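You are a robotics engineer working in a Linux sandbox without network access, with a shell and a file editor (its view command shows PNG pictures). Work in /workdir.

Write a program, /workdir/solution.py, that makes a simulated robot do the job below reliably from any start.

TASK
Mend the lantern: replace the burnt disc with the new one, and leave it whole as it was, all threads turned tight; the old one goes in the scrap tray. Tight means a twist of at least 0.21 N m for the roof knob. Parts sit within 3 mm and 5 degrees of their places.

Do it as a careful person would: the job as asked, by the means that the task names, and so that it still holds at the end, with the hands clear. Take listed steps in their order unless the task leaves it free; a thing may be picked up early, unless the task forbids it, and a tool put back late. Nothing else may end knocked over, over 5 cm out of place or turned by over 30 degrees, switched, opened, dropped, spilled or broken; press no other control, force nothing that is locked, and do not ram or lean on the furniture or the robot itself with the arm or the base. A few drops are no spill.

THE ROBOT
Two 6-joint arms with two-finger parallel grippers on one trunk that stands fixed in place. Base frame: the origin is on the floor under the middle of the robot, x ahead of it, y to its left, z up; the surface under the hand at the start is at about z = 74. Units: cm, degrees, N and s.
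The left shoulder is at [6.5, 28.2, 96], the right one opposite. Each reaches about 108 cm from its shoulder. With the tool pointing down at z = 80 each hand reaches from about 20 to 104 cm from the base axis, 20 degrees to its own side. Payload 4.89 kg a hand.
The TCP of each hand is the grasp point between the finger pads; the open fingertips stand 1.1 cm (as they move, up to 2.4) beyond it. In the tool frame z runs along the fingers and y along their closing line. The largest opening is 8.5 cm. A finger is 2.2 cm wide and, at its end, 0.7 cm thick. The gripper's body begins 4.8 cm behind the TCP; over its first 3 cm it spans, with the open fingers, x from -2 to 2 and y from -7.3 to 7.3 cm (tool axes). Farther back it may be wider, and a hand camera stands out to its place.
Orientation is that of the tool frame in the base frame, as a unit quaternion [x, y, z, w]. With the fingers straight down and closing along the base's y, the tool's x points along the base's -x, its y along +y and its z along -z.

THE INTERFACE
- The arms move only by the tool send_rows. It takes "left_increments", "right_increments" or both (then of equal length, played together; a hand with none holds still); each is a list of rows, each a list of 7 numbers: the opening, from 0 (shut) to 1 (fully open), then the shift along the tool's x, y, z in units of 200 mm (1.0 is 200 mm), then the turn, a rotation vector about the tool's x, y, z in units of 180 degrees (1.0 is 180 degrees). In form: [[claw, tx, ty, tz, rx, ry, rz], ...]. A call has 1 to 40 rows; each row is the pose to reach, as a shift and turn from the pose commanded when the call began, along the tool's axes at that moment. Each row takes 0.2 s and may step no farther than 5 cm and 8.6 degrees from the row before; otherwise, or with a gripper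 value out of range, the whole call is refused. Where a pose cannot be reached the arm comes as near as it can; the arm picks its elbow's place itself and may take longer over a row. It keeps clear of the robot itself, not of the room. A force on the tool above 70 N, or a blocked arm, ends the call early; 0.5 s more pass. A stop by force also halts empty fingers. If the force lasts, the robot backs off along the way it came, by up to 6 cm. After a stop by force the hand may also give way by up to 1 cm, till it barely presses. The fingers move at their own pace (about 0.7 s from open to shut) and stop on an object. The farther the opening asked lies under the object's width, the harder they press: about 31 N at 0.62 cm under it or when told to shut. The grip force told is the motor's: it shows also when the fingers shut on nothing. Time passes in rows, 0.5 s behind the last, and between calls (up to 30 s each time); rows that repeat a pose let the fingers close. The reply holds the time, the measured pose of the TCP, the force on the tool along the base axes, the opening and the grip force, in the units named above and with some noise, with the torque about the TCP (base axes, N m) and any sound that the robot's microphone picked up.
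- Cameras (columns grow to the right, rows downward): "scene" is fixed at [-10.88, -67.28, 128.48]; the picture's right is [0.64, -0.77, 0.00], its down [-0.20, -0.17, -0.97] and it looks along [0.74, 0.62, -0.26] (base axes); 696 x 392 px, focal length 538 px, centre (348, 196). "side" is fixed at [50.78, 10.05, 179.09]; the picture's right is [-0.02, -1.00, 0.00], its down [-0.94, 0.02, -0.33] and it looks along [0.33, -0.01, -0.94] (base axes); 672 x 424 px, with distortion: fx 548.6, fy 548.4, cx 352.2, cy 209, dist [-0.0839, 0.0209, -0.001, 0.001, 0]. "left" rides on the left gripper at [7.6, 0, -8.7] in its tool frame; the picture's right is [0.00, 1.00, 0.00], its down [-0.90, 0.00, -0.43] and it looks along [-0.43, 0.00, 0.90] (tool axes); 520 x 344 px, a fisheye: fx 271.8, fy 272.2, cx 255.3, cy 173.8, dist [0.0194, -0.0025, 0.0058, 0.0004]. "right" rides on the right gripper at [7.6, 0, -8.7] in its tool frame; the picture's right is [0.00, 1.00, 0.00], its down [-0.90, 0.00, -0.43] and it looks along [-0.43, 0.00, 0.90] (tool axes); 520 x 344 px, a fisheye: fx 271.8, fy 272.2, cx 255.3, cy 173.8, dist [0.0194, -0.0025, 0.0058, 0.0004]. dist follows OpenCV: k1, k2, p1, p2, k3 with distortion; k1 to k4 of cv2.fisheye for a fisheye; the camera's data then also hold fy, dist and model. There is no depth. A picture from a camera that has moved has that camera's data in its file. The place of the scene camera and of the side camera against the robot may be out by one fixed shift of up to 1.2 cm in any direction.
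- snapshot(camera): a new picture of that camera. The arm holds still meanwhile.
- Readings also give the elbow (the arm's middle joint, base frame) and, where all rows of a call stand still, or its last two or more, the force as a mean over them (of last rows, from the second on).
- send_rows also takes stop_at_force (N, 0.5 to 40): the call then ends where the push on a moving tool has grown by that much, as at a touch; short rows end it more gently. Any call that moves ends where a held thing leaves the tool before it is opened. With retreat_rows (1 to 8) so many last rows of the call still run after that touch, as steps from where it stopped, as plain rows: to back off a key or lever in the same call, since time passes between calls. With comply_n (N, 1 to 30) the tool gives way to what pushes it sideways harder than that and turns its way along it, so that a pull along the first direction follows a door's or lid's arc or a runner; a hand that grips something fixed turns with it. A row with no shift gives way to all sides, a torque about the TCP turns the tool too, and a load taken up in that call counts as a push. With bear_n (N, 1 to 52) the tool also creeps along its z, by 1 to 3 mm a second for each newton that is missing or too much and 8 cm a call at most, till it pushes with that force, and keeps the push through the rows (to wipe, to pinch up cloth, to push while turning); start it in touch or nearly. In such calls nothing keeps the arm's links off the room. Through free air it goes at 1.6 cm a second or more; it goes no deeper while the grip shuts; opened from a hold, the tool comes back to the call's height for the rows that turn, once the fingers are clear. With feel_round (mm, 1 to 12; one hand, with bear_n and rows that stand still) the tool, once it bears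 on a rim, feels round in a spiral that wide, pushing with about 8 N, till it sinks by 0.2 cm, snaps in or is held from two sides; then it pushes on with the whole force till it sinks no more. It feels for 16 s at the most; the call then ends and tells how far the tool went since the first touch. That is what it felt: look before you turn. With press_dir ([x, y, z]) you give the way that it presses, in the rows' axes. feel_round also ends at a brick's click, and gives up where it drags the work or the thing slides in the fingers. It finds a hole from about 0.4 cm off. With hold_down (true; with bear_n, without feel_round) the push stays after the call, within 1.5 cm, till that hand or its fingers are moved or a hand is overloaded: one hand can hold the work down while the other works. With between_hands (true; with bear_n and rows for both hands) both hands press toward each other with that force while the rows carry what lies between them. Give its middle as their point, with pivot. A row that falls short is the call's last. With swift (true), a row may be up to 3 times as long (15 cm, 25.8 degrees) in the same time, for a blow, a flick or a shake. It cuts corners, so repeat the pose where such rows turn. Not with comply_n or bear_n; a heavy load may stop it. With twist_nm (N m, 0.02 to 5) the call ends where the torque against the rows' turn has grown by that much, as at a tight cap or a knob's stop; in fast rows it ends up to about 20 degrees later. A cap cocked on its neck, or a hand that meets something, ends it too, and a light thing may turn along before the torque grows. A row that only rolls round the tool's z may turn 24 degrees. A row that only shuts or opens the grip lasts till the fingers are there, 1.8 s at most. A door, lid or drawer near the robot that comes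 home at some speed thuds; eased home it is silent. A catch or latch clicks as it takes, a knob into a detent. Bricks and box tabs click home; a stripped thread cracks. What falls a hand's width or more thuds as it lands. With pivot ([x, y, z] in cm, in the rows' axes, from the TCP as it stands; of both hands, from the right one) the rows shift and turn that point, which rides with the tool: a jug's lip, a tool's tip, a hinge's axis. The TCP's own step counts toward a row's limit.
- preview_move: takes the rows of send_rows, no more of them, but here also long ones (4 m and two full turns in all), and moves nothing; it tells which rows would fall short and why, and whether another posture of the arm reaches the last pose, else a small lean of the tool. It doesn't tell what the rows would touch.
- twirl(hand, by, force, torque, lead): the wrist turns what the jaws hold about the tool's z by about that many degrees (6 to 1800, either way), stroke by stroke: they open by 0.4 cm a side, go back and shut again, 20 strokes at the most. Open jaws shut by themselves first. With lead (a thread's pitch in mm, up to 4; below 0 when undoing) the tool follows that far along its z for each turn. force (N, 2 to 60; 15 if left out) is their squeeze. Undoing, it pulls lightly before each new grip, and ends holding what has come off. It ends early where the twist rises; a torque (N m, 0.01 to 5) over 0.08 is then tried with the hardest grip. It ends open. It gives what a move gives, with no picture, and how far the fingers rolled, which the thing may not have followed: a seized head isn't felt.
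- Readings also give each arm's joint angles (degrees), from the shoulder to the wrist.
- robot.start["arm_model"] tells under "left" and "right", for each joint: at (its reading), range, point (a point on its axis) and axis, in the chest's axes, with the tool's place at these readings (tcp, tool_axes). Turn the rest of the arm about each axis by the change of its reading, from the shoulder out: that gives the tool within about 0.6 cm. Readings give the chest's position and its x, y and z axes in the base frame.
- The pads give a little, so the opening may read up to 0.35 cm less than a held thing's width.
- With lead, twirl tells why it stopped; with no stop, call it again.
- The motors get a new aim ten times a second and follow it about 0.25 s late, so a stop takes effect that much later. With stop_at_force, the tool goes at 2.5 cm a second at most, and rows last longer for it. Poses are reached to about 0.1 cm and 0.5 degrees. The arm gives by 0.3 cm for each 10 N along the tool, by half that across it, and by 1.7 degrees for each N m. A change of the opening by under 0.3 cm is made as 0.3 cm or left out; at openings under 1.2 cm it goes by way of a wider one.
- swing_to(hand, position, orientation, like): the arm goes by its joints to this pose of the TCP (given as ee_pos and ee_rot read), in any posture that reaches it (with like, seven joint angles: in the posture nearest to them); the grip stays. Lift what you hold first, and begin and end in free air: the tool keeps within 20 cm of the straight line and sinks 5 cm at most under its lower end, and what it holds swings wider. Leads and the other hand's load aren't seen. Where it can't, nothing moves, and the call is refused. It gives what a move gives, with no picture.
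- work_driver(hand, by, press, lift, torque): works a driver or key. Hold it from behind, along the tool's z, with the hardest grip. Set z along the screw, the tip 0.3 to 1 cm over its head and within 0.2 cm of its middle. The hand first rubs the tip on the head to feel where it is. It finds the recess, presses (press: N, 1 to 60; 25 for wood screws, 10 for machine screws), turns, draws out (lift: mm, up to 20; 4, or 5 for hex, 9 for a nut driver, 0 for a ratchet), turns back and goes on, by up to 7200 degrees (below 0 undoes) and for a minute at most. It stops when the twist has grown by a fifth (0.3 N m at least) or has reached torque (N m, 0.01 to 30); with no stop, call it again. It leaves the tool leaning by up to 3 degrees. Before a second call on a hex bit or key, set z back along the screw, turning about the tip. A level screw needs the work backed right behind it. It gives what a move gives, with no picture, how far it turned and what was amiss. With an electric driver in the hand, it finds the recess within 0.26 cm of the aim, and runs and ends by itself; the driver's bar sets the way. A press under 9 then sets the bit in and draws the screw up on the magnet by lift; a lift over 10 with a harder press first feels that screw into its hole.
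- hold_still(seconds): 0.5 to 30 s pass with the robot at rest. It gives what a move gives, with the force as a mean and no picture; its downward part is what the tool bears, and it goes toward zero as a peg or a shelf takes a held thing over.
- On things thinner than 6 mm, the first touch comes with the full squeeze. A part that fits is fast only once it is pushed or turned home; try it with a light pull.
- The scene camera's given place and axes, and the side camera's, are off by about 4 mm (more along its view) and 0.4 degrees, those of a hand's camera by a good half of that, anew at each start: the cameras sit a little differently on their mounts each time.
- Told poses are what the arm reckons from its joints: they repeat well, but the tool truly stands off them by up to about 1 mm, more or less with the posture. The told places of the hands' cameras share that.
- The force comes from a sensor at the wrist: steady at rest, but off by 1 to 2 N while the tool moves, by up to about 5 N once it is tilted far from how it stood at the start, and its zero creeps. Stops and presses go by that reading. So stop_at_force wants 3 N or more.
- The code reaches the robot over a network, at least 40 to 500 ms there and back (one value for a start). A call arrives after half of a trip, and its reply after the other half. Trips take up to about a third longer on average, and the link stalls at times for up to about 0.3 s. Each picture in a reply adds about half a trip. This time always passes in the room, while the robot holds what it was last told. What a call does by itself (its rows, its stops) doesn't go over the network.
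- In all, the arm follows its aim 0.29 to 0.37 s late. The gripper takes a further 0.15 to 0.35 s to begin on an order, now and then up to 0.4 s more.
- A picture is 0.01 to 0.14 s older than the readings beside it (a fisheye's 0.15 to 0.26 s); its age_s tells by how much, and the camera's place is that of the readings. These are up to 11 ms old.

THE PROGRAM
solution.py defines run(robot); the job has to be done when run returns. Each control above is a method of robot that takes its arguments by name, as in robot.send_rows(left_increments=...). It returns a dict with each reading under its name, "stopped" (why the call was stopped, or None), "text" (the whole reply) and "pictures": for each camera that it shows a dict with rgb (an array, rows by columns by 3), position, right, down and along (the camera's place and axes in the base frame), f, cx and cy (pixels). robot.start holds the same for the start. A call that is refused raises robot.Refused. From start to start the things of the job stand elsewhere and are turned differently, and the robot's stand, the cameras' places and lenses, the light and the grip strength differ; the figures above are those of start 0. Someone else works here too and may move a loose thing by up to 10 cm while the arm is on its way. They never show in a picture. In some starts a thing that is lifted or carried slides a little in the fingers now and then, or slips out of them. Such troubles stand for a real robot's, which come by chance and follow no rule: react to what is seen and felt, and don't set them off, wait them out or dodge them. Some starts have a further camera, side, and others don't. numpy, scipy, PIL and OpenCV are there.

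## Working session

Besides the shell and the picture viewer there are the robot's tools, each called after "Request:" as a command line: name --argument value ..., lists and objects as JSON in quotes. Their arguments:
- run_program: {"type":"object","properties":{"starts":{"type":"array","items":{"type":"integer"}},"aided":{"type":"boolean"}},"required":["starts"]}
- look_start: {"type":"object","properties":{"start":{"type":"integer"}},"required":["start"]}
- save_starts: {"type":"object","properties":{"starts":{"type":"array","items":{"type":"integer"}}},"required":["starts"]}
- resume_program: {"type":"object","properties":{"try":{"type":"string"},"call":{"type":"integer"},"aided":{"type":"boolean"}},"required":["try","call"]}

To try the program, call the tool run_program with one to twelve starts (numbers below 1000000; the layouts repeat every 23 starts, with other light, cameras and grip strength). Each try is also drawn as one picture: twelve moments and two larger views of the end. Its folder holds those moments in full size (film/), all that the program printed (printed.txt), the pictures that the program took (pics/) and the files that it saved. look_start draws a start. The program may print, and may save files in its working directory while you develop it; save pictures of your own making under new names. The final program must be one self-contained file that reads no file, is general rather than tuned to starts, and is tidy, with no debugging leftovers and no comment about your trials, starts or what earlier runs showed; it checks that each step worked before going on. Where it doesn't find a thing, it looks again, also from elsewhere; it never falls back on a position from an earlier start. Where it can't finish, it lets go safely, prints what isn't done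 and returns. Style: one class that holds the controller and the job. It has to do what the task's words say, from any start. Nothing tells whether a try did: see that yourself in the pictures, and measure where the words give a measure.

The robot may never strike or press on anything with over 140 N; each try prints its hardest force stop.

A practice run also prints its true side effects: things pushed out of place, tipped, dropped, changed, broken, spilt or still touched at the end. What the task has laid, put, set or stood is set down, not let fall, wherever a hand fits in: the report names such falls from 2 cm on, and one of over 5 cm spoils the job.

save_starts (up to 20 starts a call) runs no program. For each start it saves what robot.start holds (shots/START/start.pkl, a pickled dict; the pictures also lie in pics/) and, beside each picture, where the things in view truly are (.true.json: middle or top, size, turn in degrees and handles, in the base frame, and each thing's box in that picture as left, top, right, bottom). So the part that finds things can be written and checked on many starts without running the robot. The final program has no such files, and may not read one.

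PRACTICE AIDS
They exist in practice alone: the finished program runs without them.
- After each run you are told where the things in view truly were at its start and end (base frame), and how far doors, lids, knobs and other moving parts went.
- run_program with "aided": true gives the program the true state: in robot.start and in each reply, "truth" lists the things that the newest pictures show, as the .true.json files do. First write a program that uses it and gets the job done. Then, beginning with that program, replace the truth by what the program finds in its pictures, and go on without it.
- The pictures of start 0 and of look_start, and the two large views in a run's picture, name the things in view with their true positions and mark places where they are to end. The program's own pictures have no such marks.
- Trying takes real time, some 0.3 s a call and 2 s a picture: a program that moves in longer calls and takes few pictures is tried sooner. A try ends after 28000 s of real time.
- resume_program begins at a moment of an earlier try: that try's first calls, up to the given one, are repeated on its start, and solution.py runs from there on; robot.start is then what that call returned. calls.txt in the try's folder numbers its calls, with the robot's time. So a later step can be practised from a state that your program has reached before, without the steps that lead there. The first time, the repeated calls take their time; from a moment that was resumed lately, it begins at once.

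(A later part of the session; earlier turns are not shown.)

```bash
cd /workdir && ls && wc -l src/*.py && cat build.py && sed -n 1,330p src/a_vision.py
```

```text
base.py
build.py
c1.py
cam.py
crop.py
d1.py
d10.py
d11.py
d2.py
d3.py
d4.py
d5.py
d6.py
d7.py
d8.py
d9.py
dims.py
dims2.py
ds.pkl
ds.py
e1.py
err0.npy
final_a.py
g1.py
land.py
o1.py
pics
q1.py
q2.py
q3.py
q4.py
q5.py
rp.py
runs
sheet.py
shots
slips.py
solution.py
src
src_v1
src_v2
start0
summ.py
t1.py
t10.py
t11.py
t12.py
t13.py
t14.py
t2.py
t3.py
t4.py
t5.py
t6.py
t7.py
t8.py
t9.py
v
vis.py
x_drop.py
x_knob.py
  497 src/a_vision.py
  840 src/b_job.py
   93 src/z_dev.py
 1430 total
"""build.py final | dev [run step [last]]"""
import sys,pickle,zlib,base64
s=open('src/a_vision.py').read()+open('src/b_job.py').read()
if sys.argv[1]!='final':
    d=open('src/z_dev.py').read()
    if len(sys.argv)==3: d+=open(sys.argv[2]).read()
    if len(sys.argv)>3:
        saved,_=pickle.load(open(f'runs/{sys.argv[2]}/log.pkl','rb')); k=int(sys.argv[3]); n,st=saved[k]
        last=int(sys.argv[4]) if len(sys.argv)>4 else None
        d=d.replace('RESUME = None',f'RESUME = ({k},{n},{base64.b64encode(zlib.compress(st))!r},{last})'); print('resume at call',n)
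    s+=d
    if len(sys.argv)>5: s+=open(sys.argv[5]).read()
open('solution.py','w').write(s)
"""Mend the path lantern: take it apart, swap the burnt disc for the new one, rebuild it.

The left hand works on the lantern and parks its parts on the bench; the right hand serves the
scrap tray and fetches what the left one cannot reach. All parts are round, so they are found by
fitting their circular edges in the hand cameras' pictures. Units: cm, degrees, N, N m.
"""
from itertools import product
from types import SimpleNamespace

import cv2
import numpy as np
from scipy.ndimage import maximum_filter
from scipy.optimize import least_squares
from scipy.spatial.transform import Rotation

UP = np.array([0.0, 0.0, 1.0])
# The bench's height, and the x at which the leaflet stands behind the work.
BENCH, BACK = 74.0, 102.0

# The rod's top, the height at which parts pass it and its thread's pitch; heights are over the bench.
ROD_TOP, CLEAR, PITCH = 17.4, 19.7, 0.125
# The height of the middle of the knob's grip band, and its outline: radii at heights from there.
KNOB_BAND = 0.9
KNOB_PROFILE = [(0.8, -0.9), (1.58, -0.5), (1.58, 0.5), (0.85, 1.0), (0.4, 1.25)]
# The ways in which it can lie (upright, on its side, its dome, its top): its tilt and that band's height.
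KNOB_RESTS = [(0, KNOB_BAND), (90, 1.55), (153, 1.38), (180, 1.3)]
# The tray's side, and the heights of its rim and floor.
TRAY_SIDE, TRAY_TOP, TRAY_FLOOR = 18.5, 5.3, 0.4

# The hand: the fingertips' distance beyond the TCP, a finger's half width, the largest opening.
TIP, PAD, OPEN = 2.38, 1.1, 8.5
# Balls that cover fingers, gripper and camera: x, y, z in the tool frame, and radius.
HAND = np.array([(0, side * y, z, radius) for side in (-1, 1)
                 for y, z, radius in ((1.5, 0.9, 1.6), (3.8, -1.5, 2.0), (4.3, -6.0, 2.9))]
                + [(0, 0, -6, 3), (-1.5, 0, -11, 4.8), (0, 0, -17, 4.8), (8.3, 0, -9.4, 2.4), (5, 0, -11, 2.5)])
# The arms: their base joints, the lengths of tool, wrist link, wrist offset and stretched arm, the wrist's roll.
BASES = {"left": np.array([6.0, 42.0, 96.0]), "right": np.array([6.0, -42.0, 96.0])}
TOOL, WRIST_LINK, WRIST_OFFSET, ARM, WRIST_ROLL = 24.2, 10.0, 13.3, 81.7, 172.0

# Where the hands wait, the spot that both reach well, and the spots from which the bench is searched.
REST = {"left": np.array([52.0, 48.0, 110.0]), "right": np.array([52.0, -45.0, 110.0])}
MIDDLE = np.array([66.0, 0.0, BENCH])
STATIONS = [np.array([x, y, BENCH]) for x, y in
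            ((66, 48), (58, 20), (70, 14), (84, -20), (88, 12), (62, -22), (84, 50), (62, 75), (80, -45), (86, 72))]

# The room kept in free air, the slope of a way over things, and how far someone may shift a loose thing.
MARGIN, SLOPE, DRIFT = 2.0, 2.5, 10.0
# Scooping up a rim: the tool's bank, the opening, and how high and how far inside the rim the fingertips go.
SCOOP_BANK, SCOOP_OPENING, SCOOP_HEIGHT, SCOOP_DEPTH = 50.0, 2.5, 1.65, 1.8
# The knob's turn in one stroke of the wrist, and its final twist.
STROKE, TIGHT = 310.0, 0.33


def describe(name, kind, radius, height, seat, width, shoulder, lean, berth, edges):
    """A round part.

    seat: its foot's height in the lantern; width: what the jaws span; shoulder: the lowest height
    that a fingertip may reach; lean: the tool's slant that keeps the hand off the rod; berth: where
    it is best parked, from the rod; edges: circles (radius, height, side, weight), seen on the side
    near to (1) or far from (-1) the camera or all round (0).
    """
    return SimpleNamespace(name=name, kind=kind, radius=radius, height=height, seat=seat, width=width,
                           shoulder=shoulder, lean=lean, berth=np.array([*berth, 0.0]), edges=edges,
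                           place=None, mounted=kind != "new", lost=False, offset=None, up=None, facing=np.zeros(3))


def lantern_parts():
    """The lantern's parts from the top down, and the new disc."""
    def louvre(size, radius, seat, berth):
        return describe(size + " louvre", "louvre", radius, 2.6, seat, 2.3, 1.05, 28, berth,
                        [(radius, 0.25, 0, 1.0), (1.2, 2.6, 0, 0.3), (0.45, 2.6, 0, 0.2)])

    def disc(state):
        return describe(state + " disc", state, 6.1, 1.8, 4.0, 2.5, 0.3, 37, (-20, -18),
                        [(6.1, 0.3, -1, 1.0), (6.1, 0.0, 1, 1.0), (1.3, 1.8, 0, 0.15), (0.45, 1.8, 0, 0.15)])

    return [
        describe("knob", "knob", 1.6, 2.2, 16.4, 3.1, 0.05, 0, (4, 24), [(1.57, 1.4, 0, 1.0), (1.57, 0.4, 1, 0.5)]),
        describe("roof", "roof", 7.4, 2.6, 13.8, 3.0, 1.25, 0, (-25, 10),
                 [(7.4, 0.3, 0, 1.0), (7.2, 0.3, 0, 0.5), (1.5, 2.6, 0, 0.25), (0.45, 2.6, 0, 0.2)]),
        describe("globe", "globe", 6.2, 9.5, 4.3, 0.42, 7.3, 0, (-20, 52),
                 [(6.2, 9.5, 0, 1.0), (5.9, 9.5, 0, 1.0), (6.2, 0.0, 1, 0.5), (5.9, 0.0, -1, 0.5)]),
        louvre("small", 3.5, 11.0, (-7, 28)), louvre("medium", 4.4, 8.4, (-18, 24)),
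        louvre("large", 5.3, 5.8, (-18, -6)),
        disc("burnt"), disc("new")]


def make_view(picture, gains=1.0):
    """A hand camera's picture with the camera's place, axes (rows: right, down, along) and lens."""
    rgb = np.minimum(np.asarray(picture["rgb"])[:, :, :3] * gains, 255).astype(np.float32)
    smooth = cv2.GaussianBlur(rgb, (0, 0), 0.9)
    dx, dy = (cv2.Sobel(smooth, cv2.CV_32F, *order) / 8 for order in ((1, 0), (0, 1)))
    xx, yy, xy = (dx * dx).sum(2), (dy * dy).sum(2), (dx * dy).sum(2)
    grain = max(float(np.percentile(xx + yy, 40)), 0.5)
    return SimpleNamespace(
        rgb=cv2.GaussianBlur(rgb, (0, 0), 0.6), clear=np.ones(rgb.shape[:2], np.float32), grain=grain,
        slant=np.dstack([xx - yy, 2 * xy]) / (xx + yy + 4 * grain)[..., None],
        place=np.array(picture["position"], float),
        axes=Rotation.from_matrix([picture["right"], picture["down"], picture["along"]]).as_matrix(),
        focal=np.array([picture["f"], picture.get("fy", picture["f"])]),
        centre=np.array([picture["cx"], picture["cy"]]),
        dist=np.array(picture.get("dist", [0.0] * 5), float), fisheye=picture.get("model") == "fisheye")


def remounted(view, error):
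    """The view with its camera shifted and turned along the camera's own axes."""
    moved = SimpleNamespace(**vars(view))
    moved.place = view.place + error[:3] @ view.axes
    moved.axes = Rotation.from_rotvec(error[3:], degrees=True).as_matrix() @ view.axes
    return moved


def project(view, points):
    """The pixels that show points of the base frame."""
    local = (np.asarray(points, float) - view.place) @ view.axes.T
    k = view.dist
    if view.fisheye:
        off = np.hypot(local[..., 0], local[..., 1]) + 1e-9
        angle = np.arctan2(off, local[..., 2])
        sq = angle * angle
        bent = angle * (1 + sq * (k[0] + sq * (k[1] + sq * (k[2] + sq * k[3]))))
        flat = local[..., :2] * (bent / off)[..., None]
    else:
        x, y = (local[..., i] / np.maximum(local[..., 2], 1e-3) for i in (0, 1))
        sq = np.minimum(x * x + y * y, 2.0)
        gain = 1 + sq * (k[0] + sq * (k[1] + sq * k[4]))
        flat = np.stack([x * gain + 2 * k[2] * x * y + k[3] * (sq + 2 * x * x),
                         y * gain + 2 * k[3] * x * y + k[2] * (sq + 2 * y * y)], -1)
    return flat * view.focal + view.centre


def sample(image, pixels, method=cv2.INTER_LINEAR):
    """An image's values at a table of pixels; zero outside of the image."""
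    pixels = np.clip(pixels, -1e3, 1e4).astype(np.float32)
    return cv2.remap(image, pixels[..., 0], pixels[..., 1], method)


def hide_fingers(view, place, axes, opening):
    """Marks the picture's border and the hand's own fingers as not to be read."""
    inner, tip = opening / 2, TIP - 1.3 * (opening / OPEN) ** 3
    boxes = [(1.2, inner - 0.05, inner + 0.9, tip - 4.0, tip + 0.1),
             (1.2, inner - 0.05, inner + 1.6, tip - 4.0, tip - 1.4),
             (1.9, inner - 0.05, inner + 2.6, -7.0, tip - 3.6)]
    shapes = [[(x, side * y, z) for x, y, z in product((-half, half), (y0, y1), (z0, z1))]
              for side in (-1, 1) for half, y0, y1, z0, z1 in boxes]
    shapes += [[(x, side * y, z) for x in (-2, 2) for y, z in ((inner + 2.4, tip - 3.6), (7.6, -6.5), (inner, -7))]
               for side in (-1, 1)]
    shapes.append(list(product((-2.2, 2.2), (-4, 0, 4), (-4.8, -7))))
    hidden = np.zeros(view.clear.shape, np.uint8)
    for shape in shapes:
        corners = project(view, place + np.array(shape) @ axes.T)
        cv2.fillConvexPoly(hidden, cv2.convexHull(np.round(corners).astype(np.int32)), 1)
    hidden[[0, -1]] = hidden[:, [0, -1]] = 1
    view.clear = 1 - cv2.dilate(hidden, np.ones((7, 7), np.uint8)).astype(np.float32)


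def white_balance(view):
    """The colour gains that make the hand's own fingers look as grey as they are."""
    fingers = view.rgb[cv2.erode(1 - view.clear, np.ones((15, 15), np.uint8)) > 0.5]
    colour = fingers[fingers.sum(1) <= np.percentile(fingers.sum(1), 60)].mean(0) + 1
    return (np.array([0.98, 1.04, 0.98]) * colour.mean() / colour) ** 0.85


def bench_colour(view):
    """The bench's green as this picture shows it."""
    pixels = project(view, grid(np.array([75.0, 20.0, BENCH]), 60, 1.0)[36:-36])
    colours = sample(view.rgb, pixels)[sample(view.clear, pixels) > 0.5]
    green = colours[colours[:, 1] > 1.12 * colours[:, 0]]
    return np.median(green if len(green) else view.rgb.reshape(-1, 3), axis=0)


def upright(tilt):
    """The axes of a part that is tipped about the base's x and y."""
    return Rotation.from_rotvec([tilt[0], tilt[1], 0.0], degrees=True).as_matrix()


def tilt_of(up):
    """The turns about the base's x and y that tip an upright part's axis to this one."""
    return np.degrees(np.arctan2(np.hypot(*up[:2]), up[2])) * np.array([-up[1], up[0]]) / (np.hypot(*up[:2]) + 1e-9)


def outline(edges, count):
    """Points on a part's edges in its own frame, with outward directions, sides and weights."""
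    points, outward, sides, weights = [], [], [], []
    for radius, height, side, weight in edges:
        n = int(count * np.clip(np.sqrt(radius / 5), 0.25, 1))
        angle = (np.arange(n) + 0.5) * 2 * np.pi / n
        outward.append(np.stack([np.cos(angle), np.sin(angle), np.zeros(n)], 1))
        points.append(outward[-1] * radius + height * UP)
        sides.append(np.full(n, side))
        weights.append(np.full(n, weight / n))
    return [np.concatenate(column) for column in (points, outward, sides, weights)]


def trace(view, shape, places, tilt):
    """For a part at each of the places: its edges' pixels, their normals, and weights as due and as seen."""
    points, outward, sides, weights = shape
    axes = upright(tilt)
    points, outward = places[:, None] + points @ axes.T, outward @ axes.T
    pixels = project(view, points)
    tangent = project(view, points + 0.05 * np.cross(axes[:, 2], outward)) - pixels
    normal = tangent[..., ::-1] * [1, -1] / (np.linalg.norm(tangent, axis=-1, keepdims=True) + 1e-9)
    due = weights * (sides * ((view.place - points) * outward).sum(-1) >= 0)
    return pixels, normal, due, due * (sample(view.clear, pixels) > 0.5)


def match(view, edges, places, tilt=(0, 0)):
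    """How well the picture's edges follow the part's, at each of the places: 1 at best."""
    shape, places, scores = outline(edges, 40), np.atleast_2d(places), []
    for first in range(0, len(places), 4000):
        pixels, normal, due, seen = trace(view, shape, places[first:first + 4000], tilt)
        slant = sample(view.slant, pixels)
        nx, ny = normal[..., 0], normal[..., 1]
        agreement = slant[..., 0] * (nx * nx - ny * ny) + slant[..., 1] * 2 * nx * ny
        scores.append((agreement * seen).sum(1) / np.maximum(seen.sum(1), 0.65 * due.sum(1)))
    return np.concatenate(scores)


def edge_points(view, shape, place, tilt, window):
    """The picture's edges within so many pixels of the part's: pixels, normals and weights."""
    pixels, normal, _, seen = (item[0] for item in trace(view, shape, place[None], tilt))
    steps = np.arange(-window - 0.5, window + 0.51, 0.25)
    profile = sample(view.rgb, pixels[:, None] + steps[:, None] * normal[:, None], cv2.INTER_CUBIC)
    rise, steps = np.linalg.norm(profile[:, 4:] - profile[:, :-4], axis=2), steps[2:-2]
    peak = np.zeros_like(rise)
    peak[:, 1:-1] = rise[:, 1:-1] * (rise[:, 1:-1] >= np.maximum(rise[:, :-2], rise[:, 2:]))
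    best = (np.sqrt(peak) * np.exp(-0.5 * (steps / window) ** 2)).argmax(1)
    strength = peak[np.arange(len(best)), best] ** 2
    trust = (seen > 0) * strength / (strength + 12 * view.grain)
    return pixels + steps[best, None] * normal, normal, np.sqrt(trust)


def fit(views, edges, start, spread, windows=(4, 2.5, 1.5, 1.5)):
    """Fits a part's place (3), its tilt (2) and the camera's mounting error (6) to the views.

    spread tells how far each of these may plausibly lie from its start; 0 holds it fixed.
    """
    shape = outline(edges, 90)
    start, spread = (np.pad(np.array(values, float), (0, 11 - len(values))) for values in (start, spread))
    free, state = spread > 0, start.copy()
    for window in windows:
        found = [edge_points(remounted(view, state[5:]), shape, state[:3], state[3:5], window) for view in views]

        def misfit(values):
            state[free] = values
            points = state[:3] + shape[0] @ upright(state[3:5]).T
            gaps = np.concatenate([((project(remounted(view, state[5:]), points) - pixels) * normal).sum(1)
                                   for view, (pixels, normal, _) in zip(views, found)])
            soft = np.sign(gaps) * np.sqrt(np.log1p((gaps / (0.3 * window)) ** 2)) * 0.3 * window
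            return np.concatenate([soft * np.concatenate([trust for _, _, trust in found]),
                                   (values - start[free]) / spread[free]])

        state[free] = least_squares(misfit, state[free], method="lm", xtol=1e-5).x
    return state


def ring(place, radii, height, count=48):
    """Points on level circles about a place: a row for each radius."""
    angle = np.arange(count) * 2 * np.pi / count
    around = np.stack([np.cos(angle), np.sin(angle), np.zeros(count)], 1)
    return place + np.array(radii)[:, None, None] * around + height * UP


def colour_fits(view, part, place):
    """Whether the face at this place has the part's colour."""
    height = {"knob": 1.4, "globe": 0.0}.get(part.kind, 0.4)
    pixels = project(view, ring(place, part.radius * np.linspace(0.5, 0.9, 5), height))
    colours = sample(view.rgb, pixels)[sample(view.clear, pixels) > 0.5]
    if len(colours) < 60:
        return False
    red, green, blue = colours.T + 1
    grey = np.ptp(colours, axis=1) < 0.2 * colours.max(1)
    pale = np.mean(grey & (red > 1.45 * bench_colour(view)[0]))
    brown = np.mean((red > 1.3 * green) & (green > 1.1 * blue))
    gold = np.mean((red > 0.98 * green) & (green > 1.25 * blue))
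    return {"knob": gold > 0.25, "roof": pale < 0.3, "globe": place[2] > BENCH + 2 or pale < 0.4,
            "louvre": np.mean(grey) > 0.4, "burnt": brown > 0.03 and pale > 0.1,
            "new": brown <= 0.03 and pale > 0.6}[part.kind]


def grid(centre, span, step):
    """A square of level places about a centre."""
    ticks = np.arange(-round(span / step), round(span / step) + 1) * step
    return centre + np.stack(np.meshgrid(ticks, ticks, [0.0], indexing="ij"), -1)[:, :, 0]


def search(view, part, centre, span, least, others=()):
    """The place of an upright part within span of the centre and clear of the others, or None.

    least is the poorest match that is accepted.
    """
    step = float(np.clip(np.linalg.norm(view.place - centre) / 110, 0.1, 0.4))
    places = grid(centre, span, step)
    places = places[(sample(np.ones_like(view.clear), project(view, places)) > 0) & (places[..., 0] < BACK)]
    for place, radius in others:
        places = places[np.linalg.norm(places[:, :2] - place[:2], axis=1) > radius]
    scores = match(view, part.edges, places) if len(places) else np.zeros(1)
    for _ in range(6):
        if scores.max() < 0.3:
            break
        guess = places[scores.argmax()]
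        scores[np.linalg.norm(places - guess, axis=1) < 1.5] = 0
        place = fit([view], part.edges, guess, [0.5, 0.5, 0.15], (2.5, 1.5, 1.5))[:3]
        if match(view, part.edges, place)[0] > least and colour_fits(view, part, place):
            return place
    return None


def fit_mounting(views, edges, near):
    """Fits the camera's mounting error and a part's place to views of a part whose height is known.

    Gives both, and the poorest match among the views.
    """
    places, guesses = grid(near, 1.8, 0.15), []
    for depth in np.arange(-1.5, 1.6, 0.25):
        error = np.array([0, 0, depth, 0, 0, 0])
        scores = np.array([match(remounted(view, error), edges, places.reshape(-1, 3)) for view in views])
        guesses.append((scores.max(1).sum(), [*places.reshape(-1, 3)[scores.argmax(1)].mean(0), 0, 0, *error]))
    state = fit(views, edges, max(guesses)[1], [0.5, 0.5, 0.03, 0, 0] + [0.3] * 3 + [0.2] * 3,
                (10, 7, 4, 2.5, 1.5, 1.5)[4 - len(views):])
    return state[5:], state[:3], min(match(remounted(view, state[5:]), edges, state[:3])[0] for view in views)


def fit_held(view, part, foot, up, closing):
    """The foot and the upward axis of a held part, which may have slid down or swung between the fingers."""
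    ahead, guesses = np.cross(closing, UP), []
    slides = np.array([x * ahead - z * UP for x in np.arange(-0.6, 0.61, 0.1) for z in np.arange(-0.6, 1.81, 0.1)])
    for swing in range(-10, 11, 2):
        tilt = tilt_of(Rotation.from_rotvec(swing * closing, degrees=True).apply(up))
        scores = (match(view, part.edges, foot + slides, tilt)
```

```bash
cd /workdir && sed -n 330,497p src/a_vision.py
```

```text
        scores = (match(view, part.edges, foot + slides, tilt)
                  - 0.08 * np.linalg.norm(slides, axis=1) - 0.01 * abs(swing))
        guesses.append((scores.max(), [*foot + slides[scores.argmax()], *tilt]))
    state = fit([view], part.edges, max(guesses)[1], [0.3, 0.3, 0.3, 2, 2], (3, 2, 1.5, 1.5))
    return state[:3], upright(state[3:5])[:, 2]


def rims(part):
    """The circles by which a fallen part is known, about their middle: a plate's rim, or both of the globe's."""
    half = part.height / 2 * (part.kind == "globe")
    return [(part.radius, height, 0, 1.0) for height in sorted({-half, half})]


def rim_match(view, part, places, tilt):
    """How well the picture shows a part's rims; the globe's are faint, and one seen edge-on could be any line."""
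    scores = np.min([match(view, [rim], places, tilt) for rim in rims(part)], axis=0)
    rays = np.atleast_2d(places) - view.place
    openness = np.abs(rays @ upright(tilt)[:, 2]) / np.linalg.norm(rays, axis=1)
    return scores * (1.7 if part.kind == "globe" else np.minimum(openness / 0.45, 1))


def apart(view, guesses, crowd, count):
    """The best of some guesses (match, state), with no more than a crowd of them at one spot of the picture."""
    guesses, kept = sorted(guesses, reverse=True), []
    pixels = project(view, np.reshape([state[:3] for _, state in guesses], (-1, 3)))
    for number, pixel in enumerate(pixels):
        if len(kept) < count and np.sum(np.linalg.norm(pixels[kept] - pixel, axis=1) < 14) < crowd:
            kept.append(number)
    return [guesses[number] for number in kept]


def rim_guesses(view, part, centre, span, heights, known=()):
    """Likely middles and tilts of a fallen part's rims in one view, with their matches.

    heights are those of the rims' lowest point; rims that line up with a known point are left out.
    """
    step, guesses = np.linalg.norm(view.place - centre) / 100, []
    tilts = [tilt * ring(np.zeros(3), [1.0], 0, count)[0, :, :2]
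             for tilt, count in ((0, 1), (18, 6), (36, 10), (54, 14), (72, 16), (90, 21))]

    def unknown(places):
        pixels = project(view, places)
        free = (sample(view.clear, pixels) > 0.5) & (places[..., 0] < BACK) & (places[..., 2] > BENCH - 1.5)
        for pixel in project(view, np.reshape(known, (-1, 3))):
            free &= np.linalg.norm(pixels - pixel, axis=2) > 14
        return free

    for tilt, height in product(np.vstack(tilts), heights):
        lowest = (outline(rims(part), 40)[0] @ upright(tilt)[2]).min()
        places = grid(np.append(centre[:2], BENCH + height - lowest), span, step)
        free, scores = unknown(places), np.zeros(places.shape[:2])
        if free.any():
            scores[free] = rim_match(view, part, places[free], tilt)
        peaks = (scores == maximum_filter(scores, 9)) & (scores > 0.25)
        guesses += [(score, [*place, *tilt]) for score, place in zip(scores[peaks], places[peaks])]
    states = [fit([view], rims(part), guess, [1, 1, 2, 15, 15]) for _, guess in apart(view, guesses, 5, 40)]
    return [(rim_match(view, part, state[:3], state[3:5])[0], list(state[:5]))
            for state in states if unknown(state[None, None, :3])]


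def spot_fallen(view, part, centre, known):
    """Points that may be the middle of a fallen part's rims, the nearest to the centre first."""
    guesses = apart(view, rim_guesses(view, part, centre, 22, (0.1, 2.6, 9), known), 1, 3)
    return sorted((np.array(state[:3]) for agreement, state in guesses if agreement > 0.5),
                  key=lambda spot: np.linalg.norm(spot - centre))


def fit_fallen(views, part, near):
    """The foot and the upward axis of a part whose rims are near this point and show in two views, or None."""
    fits = []
    for view in views:
        for _, guess in apart(view, rim_guesses(view, part, near, 4, (0.1, 2.4, 4.4, 7, 10, 13)), 4, 6):
            state = fit(views, rims(part), guess, [1, 1, 1, 10, 10], (8, 5, 3, 2, 1.5))
            scores = sorted(rim_match(other, part, state[:3], state[3:5])[0] for other in views)
            if scores[-2] > 0.5:
                fits.append((sum(scores), list(state[:5])))
    if not fits:
        return None
    state = np.array(max(fits)[1])
    middle, axis = state[:3], upright(state[3:])[:, 2]
    if part.kind == "globe":
        up = axis * np.copysign(1, axis[2])
        return middle - part.height / 2 * up, up

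    def marks_seen(up):
        foot = middle - part.edges[0][1] * up
        return sum(match(view, [(radius, height * ((view.place - foot) @ up > 0), 0, 1.0)
                                for radius, height, _, _ in part.edges[-2:]], foot, tilt_of(up))[0] for view in views)

    up = max(axis, -axis, key=marks_seen)
    return middle - part.edges[0][1] * up, up


def brass(view):
    """Where the picture shows the knob's brass, in shade, lit or glinting white."""
    red, green, blue = np.moveaxis(view.rgb, 2, 0)
    sure = (blue < 0.7 * green) & (red > 0.7 * green) & (red < 1.7 * green)
    glint = (cv2.dilate(sure.astype(np.uint8), np.ones((9, 9), np.uint8)) > 0) & (red > 0.95 * green) & (red > 170)
    shown = ((sure | glint) & (view.clear > 0.5)).astype(np.uint8)
    return cv2.morphologyEx(shown, cv2.MORPH_CLOSE, np.ones((3, 3), np.uint8))


def spot_knob(view, centre, span, others):
    """The place of the knob on the bench, however it lies, or None."""
    places = grid(centre + 1.2 * UP, span, 0.15)
    shown = (sample(brass(view).astype(np.float32), project(view, places)) > 0.5) & (places[..., 0] < BACK)
    spots = []
    for contour in cv2.findContours(shown.astype(np.uint8), cv2.RETR_EXTERNAL, cv2.CHAIN_APPROX_NONE)[0]:
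        middle, sides, _ = cv2.minAreaRect(places[contour[:, 0, 1], contour[:, 0, 0], :2].astype(np.float32))
        spot = np.array([*middle, BENCH])
        if (1.9 < min(sides) and 2.7 < max(sides) < 4.6 and bare_bench(view, ring(spot, [3.5], 0)).mean() > 0.2
                and all(np.linalg.norm((spot - place)[:2]) > radius for place, radius in others)):
            spots.append(spot)
    return min(spots, key=lambda spot: np.linalg.norm(spot - centre), default=None)


def fit_knob(views, near):
    """The foot and the upward axis of the knob that lies near this point, by its outline, or None."""
    around = ring(np.zeros(3), [1.0], 0, 24)[0, :, :2].T
    shape = np.vstack([ring(np.zeros(3), [radius], height, 24)[0] for radius, height in KNOB_PROFILE])
    extents = []
    for view in views:
        blobs = [blob[:, 0] for blob in cv2.findContours(brass(view), cv2.RETR_EXTERNAL, cv2.CHAIN_APPROX_NONE)[0]
                 if np.linalg.norm(blob[:, 0].mean(0) - project(view, near)) < 30]
        if not blobs:
            return None
        extents.append((max(blobs, key=len) @ around).max(0) + 0.5)

    def misfit(state, tilt, height):
        turned = Rotation.from_euler("ZY", [state[2], tilt], degrees=True).apply(shape)
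        points = turned + [state[0], state[1], BENCH + height]
        return np.concatenate([(project(view, points) @ around).max(0) for view in views]) - np.concatenate(extents)

    fits = [(least_squares(misfit, [near[0], near[1], way], args=rest, x_scale=[1, 1, 30], loss="soft_l1"), *rest)
            for rest in KNOB_RESTS for way in range(0, 360, 60)]
    best, tilt, height = min(fits, key=lambda result: result[0].cost)
    up = Rotation.from_euler("ZY", [best.x[2], tilt], degrees=True).apply(UP)
    return (np.array([*best.x[:2], BENCH + height]) - KNOB_BAND * up, up) if np.abs(best.fun).mean() < 3 else None


def find_tray(view):
    """The red tray's middle on the bench and the points along its walls, or None."""
    red, green, blue = np.moveaxis(view.rgb, 2, 0)
    count, labels, stats, _ = cv2.connectedComponentsWithStats(
        ((red > 1.9 * green) & (red > 1.7 * blue) & (red > 40)).astype(np.uint8))
    if count < 2:
        return None
    blob = cv2.findNonZero((labels == 1 + stats[1:, cv2.CC_STAT_AREA].argmax()).astype(np.uint8))
    shape = cv2.fillConvexPoly(np.zeros_like(view.clear), cv2.convexHull(blob), 1.0)
    places = grid(np.array([view.place[0] + 15, view.place[1], BENCH]), 50, 0.2)
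    inside = np.logical_and(*(sample(shape, project(view, places + z * UP)) > 0.5 for z in (0.5, TRAY_TOP)))
    if inside.sum() < 100:
        return None
    box = cv2.minAreaRect(places[inside][:, :2].astype(np.float32))
    if np.abs(np.array(box[1]) - TRAY_SIDE).max() > 1.6:
        return None
    corners = cv2.boxPoints(box)
    walls = [a + (b - a) * t for a, b in zip(corners, np.roll(corners, 1, 0)) for t in np.arange(0, 1, 1 / 8)]
    return SimpleNamespace(place=np.array([*box[0], BENCH]), walls=np.array(walls))


def bare_bench(view, places):
    """For a table of places: where the picture shows the bench's own green."""
    pixels, bench = project(view, places), bench_colour(view)
    colours = sample(cv2.medianBlur(view.rgb.astype(np.uint8), 9), pixels).astype(float) + 1
    hue = np.abs(colours / colours.sum(-1, keepdims=True) - bench / bench.sum()).sum(-1)
    light = colours.sum(-1) / bench.sum()
    return (sample(view.clear, pixels) > 0.5) & (hue < 0.11) & (light > 0.62) & (light < 1.5)
```

```bash
cd /workdir && sed -n 1,420p src/b_job.py
```

```text
def tool(yaw, lean=0.0, bank=0.0):
    """The axes of a tool that points down, turned by yaw, with its fingers leaning ahead and banked to the left."""
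    return Rotation.from_euler("ZYX", [yaw, -lean, bank], degrees=True).as_matrix() * [-1, 1, -1]


def heading(hand, point):
    """The direction of an arm whose wrist is over the point."""
    x, y, _ = point - BASES[hand]
    offset = np.arcsin(WRIST_OFFSET / max(np.hypot(x, y), WRIST_OFFSET))
    return np.degrees(np.arctan2(y, x) + np.sign(BASES[hand][1]) * offset)


def arm_shape(hand, place, axes):
    """Balls that cover hand and wrist at a pose, and how far arm and wrist are from the ends of their ranges."""
    wrist = place - TOOL * axes[:, 2]
    across = tool(heading(hand, wrist))[:, 1]
    link = np.cross(axes[:, 2], across)
    joint = wrist - WRIST_LINK * link / np.linalg.norm(link)
    forearm = joint + np.sign(BASES[hand][1]) * WRIST_OFFSET * across
    balls = np.vstack([np.c_[place + HAND[:, :3] @ axes.T, HAND[:, 3]],
                       np.c_[[wrist, joint, (joint + forearm) / 2, forearm], [6.0] * 4]])
    stretch = np.linalg.norm(forearm - BASES[hand])
    roll = np.degrees(np.arctan2(across @ axes[:, 0], across @ axes[:, 1]))
    return balls, min(ARM - stretch, stretch - 25, (WRIST_ROLL - abs(roll)) / 10)


def between(start, end, step, turn):
    """Poses from after the start to the end, no more than step and turn apart."""
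    rotation = Rotation.from_matrix(start[1].T @ end[1]).as_rotvec()
    count = np.ceil(max(np.linalg.norm(end[0] - start[0]) / step, np.degrees(np.linalg.norm(rotation)) / turn, 1))
    return [(start[0] + (end[0] - start[0]) * t, start[1] @ Rotation.from_rotvec(rotation * t).as_matrix())
            for t in np.arange(1, count + 1) / count]


def grasp_offset(part, axes):
    """Where the middle of an upright part's foot lies in the tool frame when it is gripped well.

    The globe is pinched by its wall, the others by their hubs, as low as the fingertips may go.
    """
    slant = -axes[2, 0]
    pad = np.array([0.9 * slant, -6.0 if part.kind == "globe" else 0.0, TIP])
    return pad - (part.shoulder + 0.15 + (PAD - abs(pad[0])) * abs(slant)) * axes[2]


def lean_of(up):
    """How far the tool leans when the vertical points this way in its own frame."""
    return np.degrees(np.arctan2(-up[0], -up[2]))


def posture(place, axes, near):
    """A pose as x, y, z, yaw, lean and bank, with the yaw within half a turn of the given one."""
    yaw, pitch, bank = Rotation.from_matrix(axes * [-1, 1, -1]).as_euler("ZYX", degrees=True)
    return np.array([*place, near + (yaw - near + 180) % 360 - 180, -pitch, bank])


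def need(condition, trouble):
    """Breaks off the present step unless the condition holds."""
    if not condition:
        raise RuntimeError(trouble)


class LanternRepair:
    """Controls the robot, one hand at a time, and does the job."""

    def __init__(self, robot):
        self.robot, self.reading = robot, robot.start
        self.hand, self.held, self.span = "left", None, 0.0
        self.aim = {hand: self.pose(hand) for hand in BASES}
        self.claw = dict.fromkeys(BASES, 1.0)
        self.mounting = {hand: np.zeros(6) for hand in BASES}
        self.gains = dict.fromkeys(BASES, 1.0)
        self.gains = {hand: white_balance(self.read_picture(hand, robot.start)) for hand in BASES}
        self.parts = lantern_parts()
        self.knob, self.roof, self.globe, *_, self.burnt, self.new = self.parts
        self.rod = self.tray = None
        self.cells = grid(np.array([75.0, 20.0, BENCH]), 70, 1.0)
        self.bare = np.zeros(self.cells.shape[:2], bool)

    # Moving

    def pose(self, hand=None):
        """A hand's measured place and axes."""
        hand = hand or self.hand
        return np.array(self.reading[hand + "_ee_pos"]), Rotation.from_quat(self.reading[hand + "_ee_rot"]).as_matrix()

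    def width(self, hand=None):
        return self.reading[(hand or self.hand) + "_grip_width"]

    def send(self, poses, **options):
        """Takes the working hand through the poses; tells why it stopped, if it did."""
        place, axes = self.aim[self.hand]
        rows = [[float(value) for value in (self.claw[self.hand], *((there - place) @ axes / 20),
                                            *(Rotation.from_matrix(axes.T @ turned).as_rotvec() / np.pi))]
                for there, turned in poses]
        self.reading = self.robot.send_rows(**{self.hand + "_increments": rows}, **options)
        stopped = self.reading["stopped"]
        if stopped and "row's line" in stopped:
            way = poses[-1][0] - place
            self.aim[self.hand] = place + way * ((self.pose()[0] - place) @ way) / (way @ way), axes
        else:
            self.aim[self.hand] = self.pose() if stopped or "bear_n" in options else poses[-1]
        if self.held and (self.width() < self.span - 0.35 or "left the tool" in (stopped or "")):
            part = self.held
            part.place, part.lost, self.held = np.append(self.foot()[:2], BENCH), True, None
            raise RuntimeError(f"the {part.name} slipped out of the fingers")
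        return stopped

    def move(self, *corners):
        """Goes through free air in straight lines, and trues up the aim by where the hand arrived."""
        poses = []
        for start, end in zip([self.aim[self.hand], *corners], corners):
            poses += between(start, end, 3.2, 8.2)
        poses.append(poses[-1])
        for first in range(0, len(poses), 40):
            stopped = self.send(poses[first:first + 40])
            need(not stopped, f"a move was stopped: {stopped}")
        (place, axes), measured = self.aim[self.hand], self.pose()
        halfway = Rotation.from_matrix([axes, measured[1]]).mean().as_matrix()
        self.aim[self.hand] = measured if np.linalg.norm(measured[0] - place) > 0.15 else (
            (place + measured[0]) / 2, halfway)

    def probe(self, place, force):
        """Goes slowly to a place, unless the push grows by this force first; tells if it did."""
        start = self.aim[self.hand]
        step = max(0.25, np.linalg.norm(place - start[0]) / 39)
        return bool(self.send(between(start, (place, start[1]), step, 8.0), stop_at_force=force))

    def roll(self, turn, rise=0.0, **options):
        """Rolls an upright tool anticlockwise, after setting the fingers; tells if it was stopped."""
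        place, axes = self.aim[self.hand]
        poses = [(place - rise * t * axes[:, 2], axes @ Rotation.from_euler("z", -turn * t, degrees=True).as_matrix())
                 for t in np.linspace(0, 1, int(abs(turn) / 23) + 2)]
        return bool(self.send(poses + poses[-1:], **options))

    def grip(self, opening):
        self.claw[self.hand] = min(opening / OPEN, 1.0)
        self.send([self.aim[self.hand]])

    def things(self, without=None, drift=0.0):
        """What stands on the bench, as upright cylinders: x, y, top, radius.

        The globe is the one loose thing that is tall enough to meet the hand; drift widens it.
        """
        shapes = []
        for part in self.parts:
            if part.place is not None and part is not without and part is not self.held:
                brim = part.height if part is self.globe or part.lost else part.shoulder
                shapes += [(*part.place + part.height * UP, part.width / 2),
                           (*part.place + brim * UP, part.radius + drift * (part is self.globe and not part.mounted))]
        if self.rod is not None:
            shapes += [(*self.rod + [0, side, top], radius)
                       for side, top, radius in ((0, ROD_TOP, 0.4), (0, 5.0, 7.0), (-8.5, 3.0, 3.0), (8.5, 3.0, 3.0))]
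        if self.tray:
            shapes += [(x, y, BENCH + TRAY_TOP, 0.7) for x, y in self.tray.walls]
        return np.reshape(shapes, (-1, 4))

    def underside(self, place, axes):
        """With the hand at a pose: the point under the held part's middle that is level with its lowest edge."""
        part = self.held
        return place + axes @ part.offset - part.radius * np.hypot(*(axes @ part.up)[:2]) * UP

    def room(self, hand, place, axes, things):
        """The least gap between the things and a hand with its load, and the arm's spare reach."""
        balls, spare = arm_shape(hand, place, axes)
        spread = np.zeros(len(balls))
        if self.held:
            balls = np.vstack([balls, [*self.underside(place, axes), 0.0]])
            spread = np.append(spread, self.held.radius)
        things = things[:, None]
        beside = np.linalg.norm(balls[:, :2] - things[..., :2], axis=2) - things[..., 3] - spread
        above = balls[:, 2] - things[..., 2]
        return (np.hypot(np.maximum(beside, 0), np.maximum(above, 0)) - balls[:, 3]).min(initial=50), spare

    def fits(self, hand, place, axes, things, gap):
        """Whether a hand reaches a pose and keeps this gap to the things there."""
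        room, spare = self.room(hand, place, axes, things)
        return room > gap and spare > 1.5

    def choose(self, hand, ways, things, gap):
        """Of some poses (place, axes, merit), the one with the most merit, room and reach for a hand, or None.

        The tool must be steep enough to keep the wrist and the camera off the bench.
        """
        choices = []
        for place, axes, merit in ways:
            room, spare = self.room(hand, place, axes, things)
            spare = min(spare, arm_shape(hand, place + 12 * UP, axes)[1])
            if room > gap and spare > 1.0 and axes[2, 2] < -0.62 and axes[2, 0] > -0.72:
                choices.append((merit + min(room, 2.5) + min(spare, 2.5), place, axes))
        return max(choices, key=lambda choice: choice[0])[1:] if choices else None

    def travel(self, place, axes):
        """Goes to a pose over all things in the way; a load is kept low wherever the bench is clear."""
        joints, things = self.reading[self.hand + "_joint angles"], self.things(drift=DRIFT)
        start = posture(*self.aim[self.hand], joints[-1] - joints[0])
        end = posture(place, axes, heading(self.hand, place))
        way = np.linspace(start, end, int(np.linalg.norm((end - start) / [3, 3, np.inf, 8, 8, 8])) + 2)
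        if self.held:
            way[1:-1, 2] = [max(way[:, 2].min(), BENCH + MARGIN - self.underside(0, tool(*step[3:]))[2])
                            for step in way[1:-1]]
        for step in way:
            while step[2] < BENCH + 45 and self.room(self.hand, step[:3], tool(*step[3:]), things)[0] < MARGIN:
                step[2] += 0.5
        gaps = np.linalg.norm(way[:, None, :2] - way[:, :2], axis=2)
        way[:, 2] = (maximum_filter(way[:, 2], 3) - SLOPE * gaps).max(1)
        self.move(*[(step[:3], tool(*step[3:])) for step in way], (place, axes))

    def use(self, hand):
        """Makes this the working hand, after sending the other one to rest."""
        if hand != self.hand:
            self.rest()
            self.hand = hand

    def rest(self):
        self.travel(REST[self.hand], tool(heading(self.hand, REST[self.hand])))

    # Looking

    def read_picture(self, hand, reply):
        """The picture from a hand's camera in a reply."""
        view = remounted(make_view(reply["pictures"][hand], self.gains[hand]), self.mounting[hand])
        hide_fingers(view, *self.pose(hand), self.width(hand))
        return view

    def look(self):
        """A new picture from the working hand's camera."""
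        return self.read_picture(self.hand, self.robot.snapshot(camera=self.hand))

    def look_from(self, place, axes):
        """A picture from a pose, with the fingers out of the way."""
        self.travel(place, axes)
        if self.claw[self.hand] < 1:
            self.grip(OPEN)
        return self.look()

    def look_at(self, point, distance):
        """A picture of a point from as straight above as a hand can get."""
        choices = [(hand, tool(heading(hand, point), lean)) for lean in (0, 12, 24, 36, 48)
                   for hand in sorted(BASES, key=lambda hand: hand != self.hand)]
        choices.sort(key=lambda choice: choice[1][2, 2] + 0.12 * (choice[0] != self.hand))
        for hand, axes in choices:
            place = point - distance * axes[:, 2]
            if self.fits(hand, place, axes, self.things(), MARGIN):
                self.use(hand)
                return self.look_from(place, axes)
        raise RuntimeError("no hand gets a view of the place")

    def look_round(self, point, nearest):
        """Pictures of a point from several sides, as close as there is room for."""
        for distance, hand in product((nearest, nearest + 5, nearest + 10), BASES):
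            sides = []
            for turns in ((-110, -70, -35), (110, 70, 35), (0,)):
                ways = [tool(heading(hand, point) + turn, lean) for turn, lean in product(turns, (15, 0, 30, 45))]
                sides += [axes for axes in ways
                          if self.fits(hand, point - distance * axes[:, 2], axes, self.things(), MARGIN)][:1]
            if len(sides) > 1:
                self.use(hand)
                return [self.look_from(point - distance * axes[:, 2], axes) for axes in sides]
        return []

    def known(self, without):
        """The other parts whose places are known."""
        return [part for part in self.parts if part is not without and part.place is not None and not part.lost]

    def spot_in(self, view, part, centre, span):
        """The place of a part on the bench in this view, away from the other known things."""
        others = [(other.place, other.radius + part.radius - 1.5) for other in self.known(part)]
        if part is self.knob:
            return spot_knob(view, centre, span, others)
        return search(view, part, centre, span, 0.6 if part is self.globe else 0.66, others)

    def survey(self):
        """Finds lantern, new disc and tray, and maps the bare bench."""
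        self.use("right")
        self.use("left")
        for number, station in enumerate(STATIONS):
            view = self.look_at(station, 36)
            self.bare |= bare_bench(view, self.cells)
            if self.rod is None:
                knob = search(view, self.knob, station + self.knob.seat * UP, 30, 0.62)
                if knob is not None and search(view, self.roof, knob - self.roof.height * UP, 1.0, 0.3) is not None:
                    self.set_rod(knob)
            if self.new.place is None:
                self.new.place = self.spot_in(view, self.new, station, 30)
            self.tray = find_tray(view) or self.tray
            if number >= 3 and self.rod is not None and self.new.place is not None and self.tray:
                return
        need(self.rod is not None, "the lantern was not found")
        need(self.new.place is not None, "the new disc was not found")

    def set_rod(self, place):
        self.rod = np.append(place[:2], BENCH)
        for part in self.parts:
            if part.mounted:
                part.place = self.rod + part.seat * UP

    def calibrate(self):
        """Finds the rod and the left camera's true mounting from views of the roof from several sides."""
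        self.use("left")
        self.mounting["left"], views = np.zeros(6), []
        for turn, lean, back, height in ((-100, 0, 0, 24), (100, 0, 0, 24), (0, 25, 9, 26), (0, 0, 0, 24.5)):
            yaw = heading("left", self.rod) + turn
            views.append(self.look_from(self.rod + height * UP + back * tool(yaw)[:, 0], tool(yaw, lean)))
        edges = self.roof.edges[:2] + [(radius, height + self.roof.height, side, weight)
                                       for radius, height, side, weight in self.knob.edges]
        mounting, roof, agreement = fit_mounting(views, edges, self.roof.place)
        need(agreement > 0.4, "the views of the roof do not agree")
        self.mounting["left"] = mounting
        self.set_rod(roof)

    def inspect(self, part, near):
        """The foot and the upward axis of a part that may lie near a point, or None.

        Rims of other things are told apart by their colour, or because the rod would pass through the part.
        """
        views = self.look_round(near, 7.5 if part is self.knob else 15)
        if not views:
            return None
        if part is self.knob:
            return fit_knob(views, near)
        pose = fit_fallen(views, part, near)
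        if pose is None:
            return None
        foot, up = pose
        pierced = np.linalg.norm((foot - self.rod)[:2]) < part.radius - 1
        if up[2] < 0.9:
            return None if pierced else pose
        sunk = pierced and foot[2] < BENCH + part.seat - 0.4
        return pose if not sunk and any(colour_fits(view, part, foot) for view in views) else None

    def on_rod(self, part, least):
        """Looks whether a part that was last known near the rod shows on the lantern, with at least this match."""
        if np.linalg.norm((part.place - self.rod)[:2]) > 16:
            return False
        return search(self.look_at(self.rod + 10 * UP, 17), part, self.rod + part.seat * UP, 0.6, least) is not None

    def leads(self, part):
        """Points where a part may lie: on the lantern, about its last place, then all over the bench."""
        last = np.append(part.place[:2], BENCH)
        if part is not self.knob and self.on_rod(part, 0.3):
            yield self.rod + (part.seat + part.height / 2) * UP
        for point in [last] + sorted(STATIONS, key=lambda station: np.linalg.norm(station - last)):
            view = self.look_at(point, 27 if point is last else 36)
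            place = self.spot_in(view, part, point, 30)
            if place is not None:
                yield place + part.height / 2 * UP
            if part is not self.knob:
                middles = [other.place + height * UP for other in self.known(part) for height in (0, other.height)]
                yield from spot_fallen(view, part, point, middles + [self.rod + 5 * UP])

    def locate(self, part):
        """Looks for a part; gives its foot and its upward axis if it does not stand as it should."""
        seat = self.rod + part.seat * UP
        if part is not self.knob and not part.lost:
            place = self.spot_in(self.look_at(part.place, 27), part, part.place, 30)
            if place is not None:
                part.place = np.append(place[:2], BENCH)
                return None
        if part is self.knob and self.on_rod(part, 0.48):
            part.place, part.mounted, part.lost = seat, True, False
            return None
        pose = next(filter(None, (self.inspect(part, point) for point in self.leads(part))), None)
        need(pose, f"the {part.name} was not found")
        foot, up = pose
        middle = foot + part.height / 2 * up
        top = middle[2] + part.height / 2 * abs(up[2]) + part.radius * np.hypot(*up[:2])
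        part.mounted = up[2] > 0.999 and np.linalg.norm(foot - seat) < 0.5
        part.lost = not part.mounted and (up[2] < 0.999 or foot[2] > BENCH + 0.3)
        part.place = seat if part.mounted else np.append(middle[:2], top - part.height if part.lost else BENCH)
        return pose if part.lost else None

    def sits(self, part):
        """Looks from where the hand is whether a part is in its place on the lantern."""
        seat = self.rod + part.seat * UP
        seen = search(self.look(), part, seat, 0.6, 0.4)
        return seen is not None and np.linalg.norm(seen - seat) < 0.45

    def locate_tray(self):
        """Looks for the tray from above, about its last place and then all over the bench."""
        for point in [self.tray.place] * bool(self.tray) + STATIONS:
            tray = find_tray(self.look_at(point, 32))
            if tray and np.linalg.norm(tray.place - point) > 6:
                self.tray = tray
                tray = find_tray(self.look_at(tray.place, 32))
            if tray:
                self.tray = tray
                return
        raise RuntimeError("the scrap tray was not found")

    # Handling

    def lantern_axes(self, part):
        """The tool's axes for a part on the lantern."""
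        return tool(heading("left", self.rod) + 90 * (part.kind == "globe"), part.lean)

    def stance(self, hand, part, place, leans, drift=0.0):
        """The best axes for a hand to grip a part at a place on the bench, or None.

        The way in which the part was set down is preferred, so that it goes back as it came off.
        """
        ways = []
        for lean, turn in product(leans, range(-75, 76, 15)):
            axes = tool(heading(hand, self.rod) + 90 * (part.kind == "globe") + turn, lean)
            merit = 2 * (axes[:, 1] @ part.facing > 0.995) - 0.01 * abs(turn) - 0.02 * lean
            ways.append((place - axes @ grasp_offset(part, axes), axes, merit))
        way = self.choose(hand, ways, self.things(part, drift), 0.8)
        return way and way[1]

    def berth(self, part, near, lean):
        """A free patch of the bench close to the given place, and the axes for standing a part on it.

        Patches are preferred from which the way to the lantern leads over no other part.
        """
        cells, way = self.cells[..., :2], self.cells[..., :2] - self.rod[:2]
        cost = np.linalg.norm(self.cells - near, axis=2)
        free = cv2.distanceTransform(cv2.medianBlur(self.bare.astype(np.uint8), 5), cv2.DIST_L2, 5)
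        for x, y, _, radius in self.things(part):
            free = np.minimum(free, np.linalg.norm(cells - [x, y], axis=2) - radius)
```

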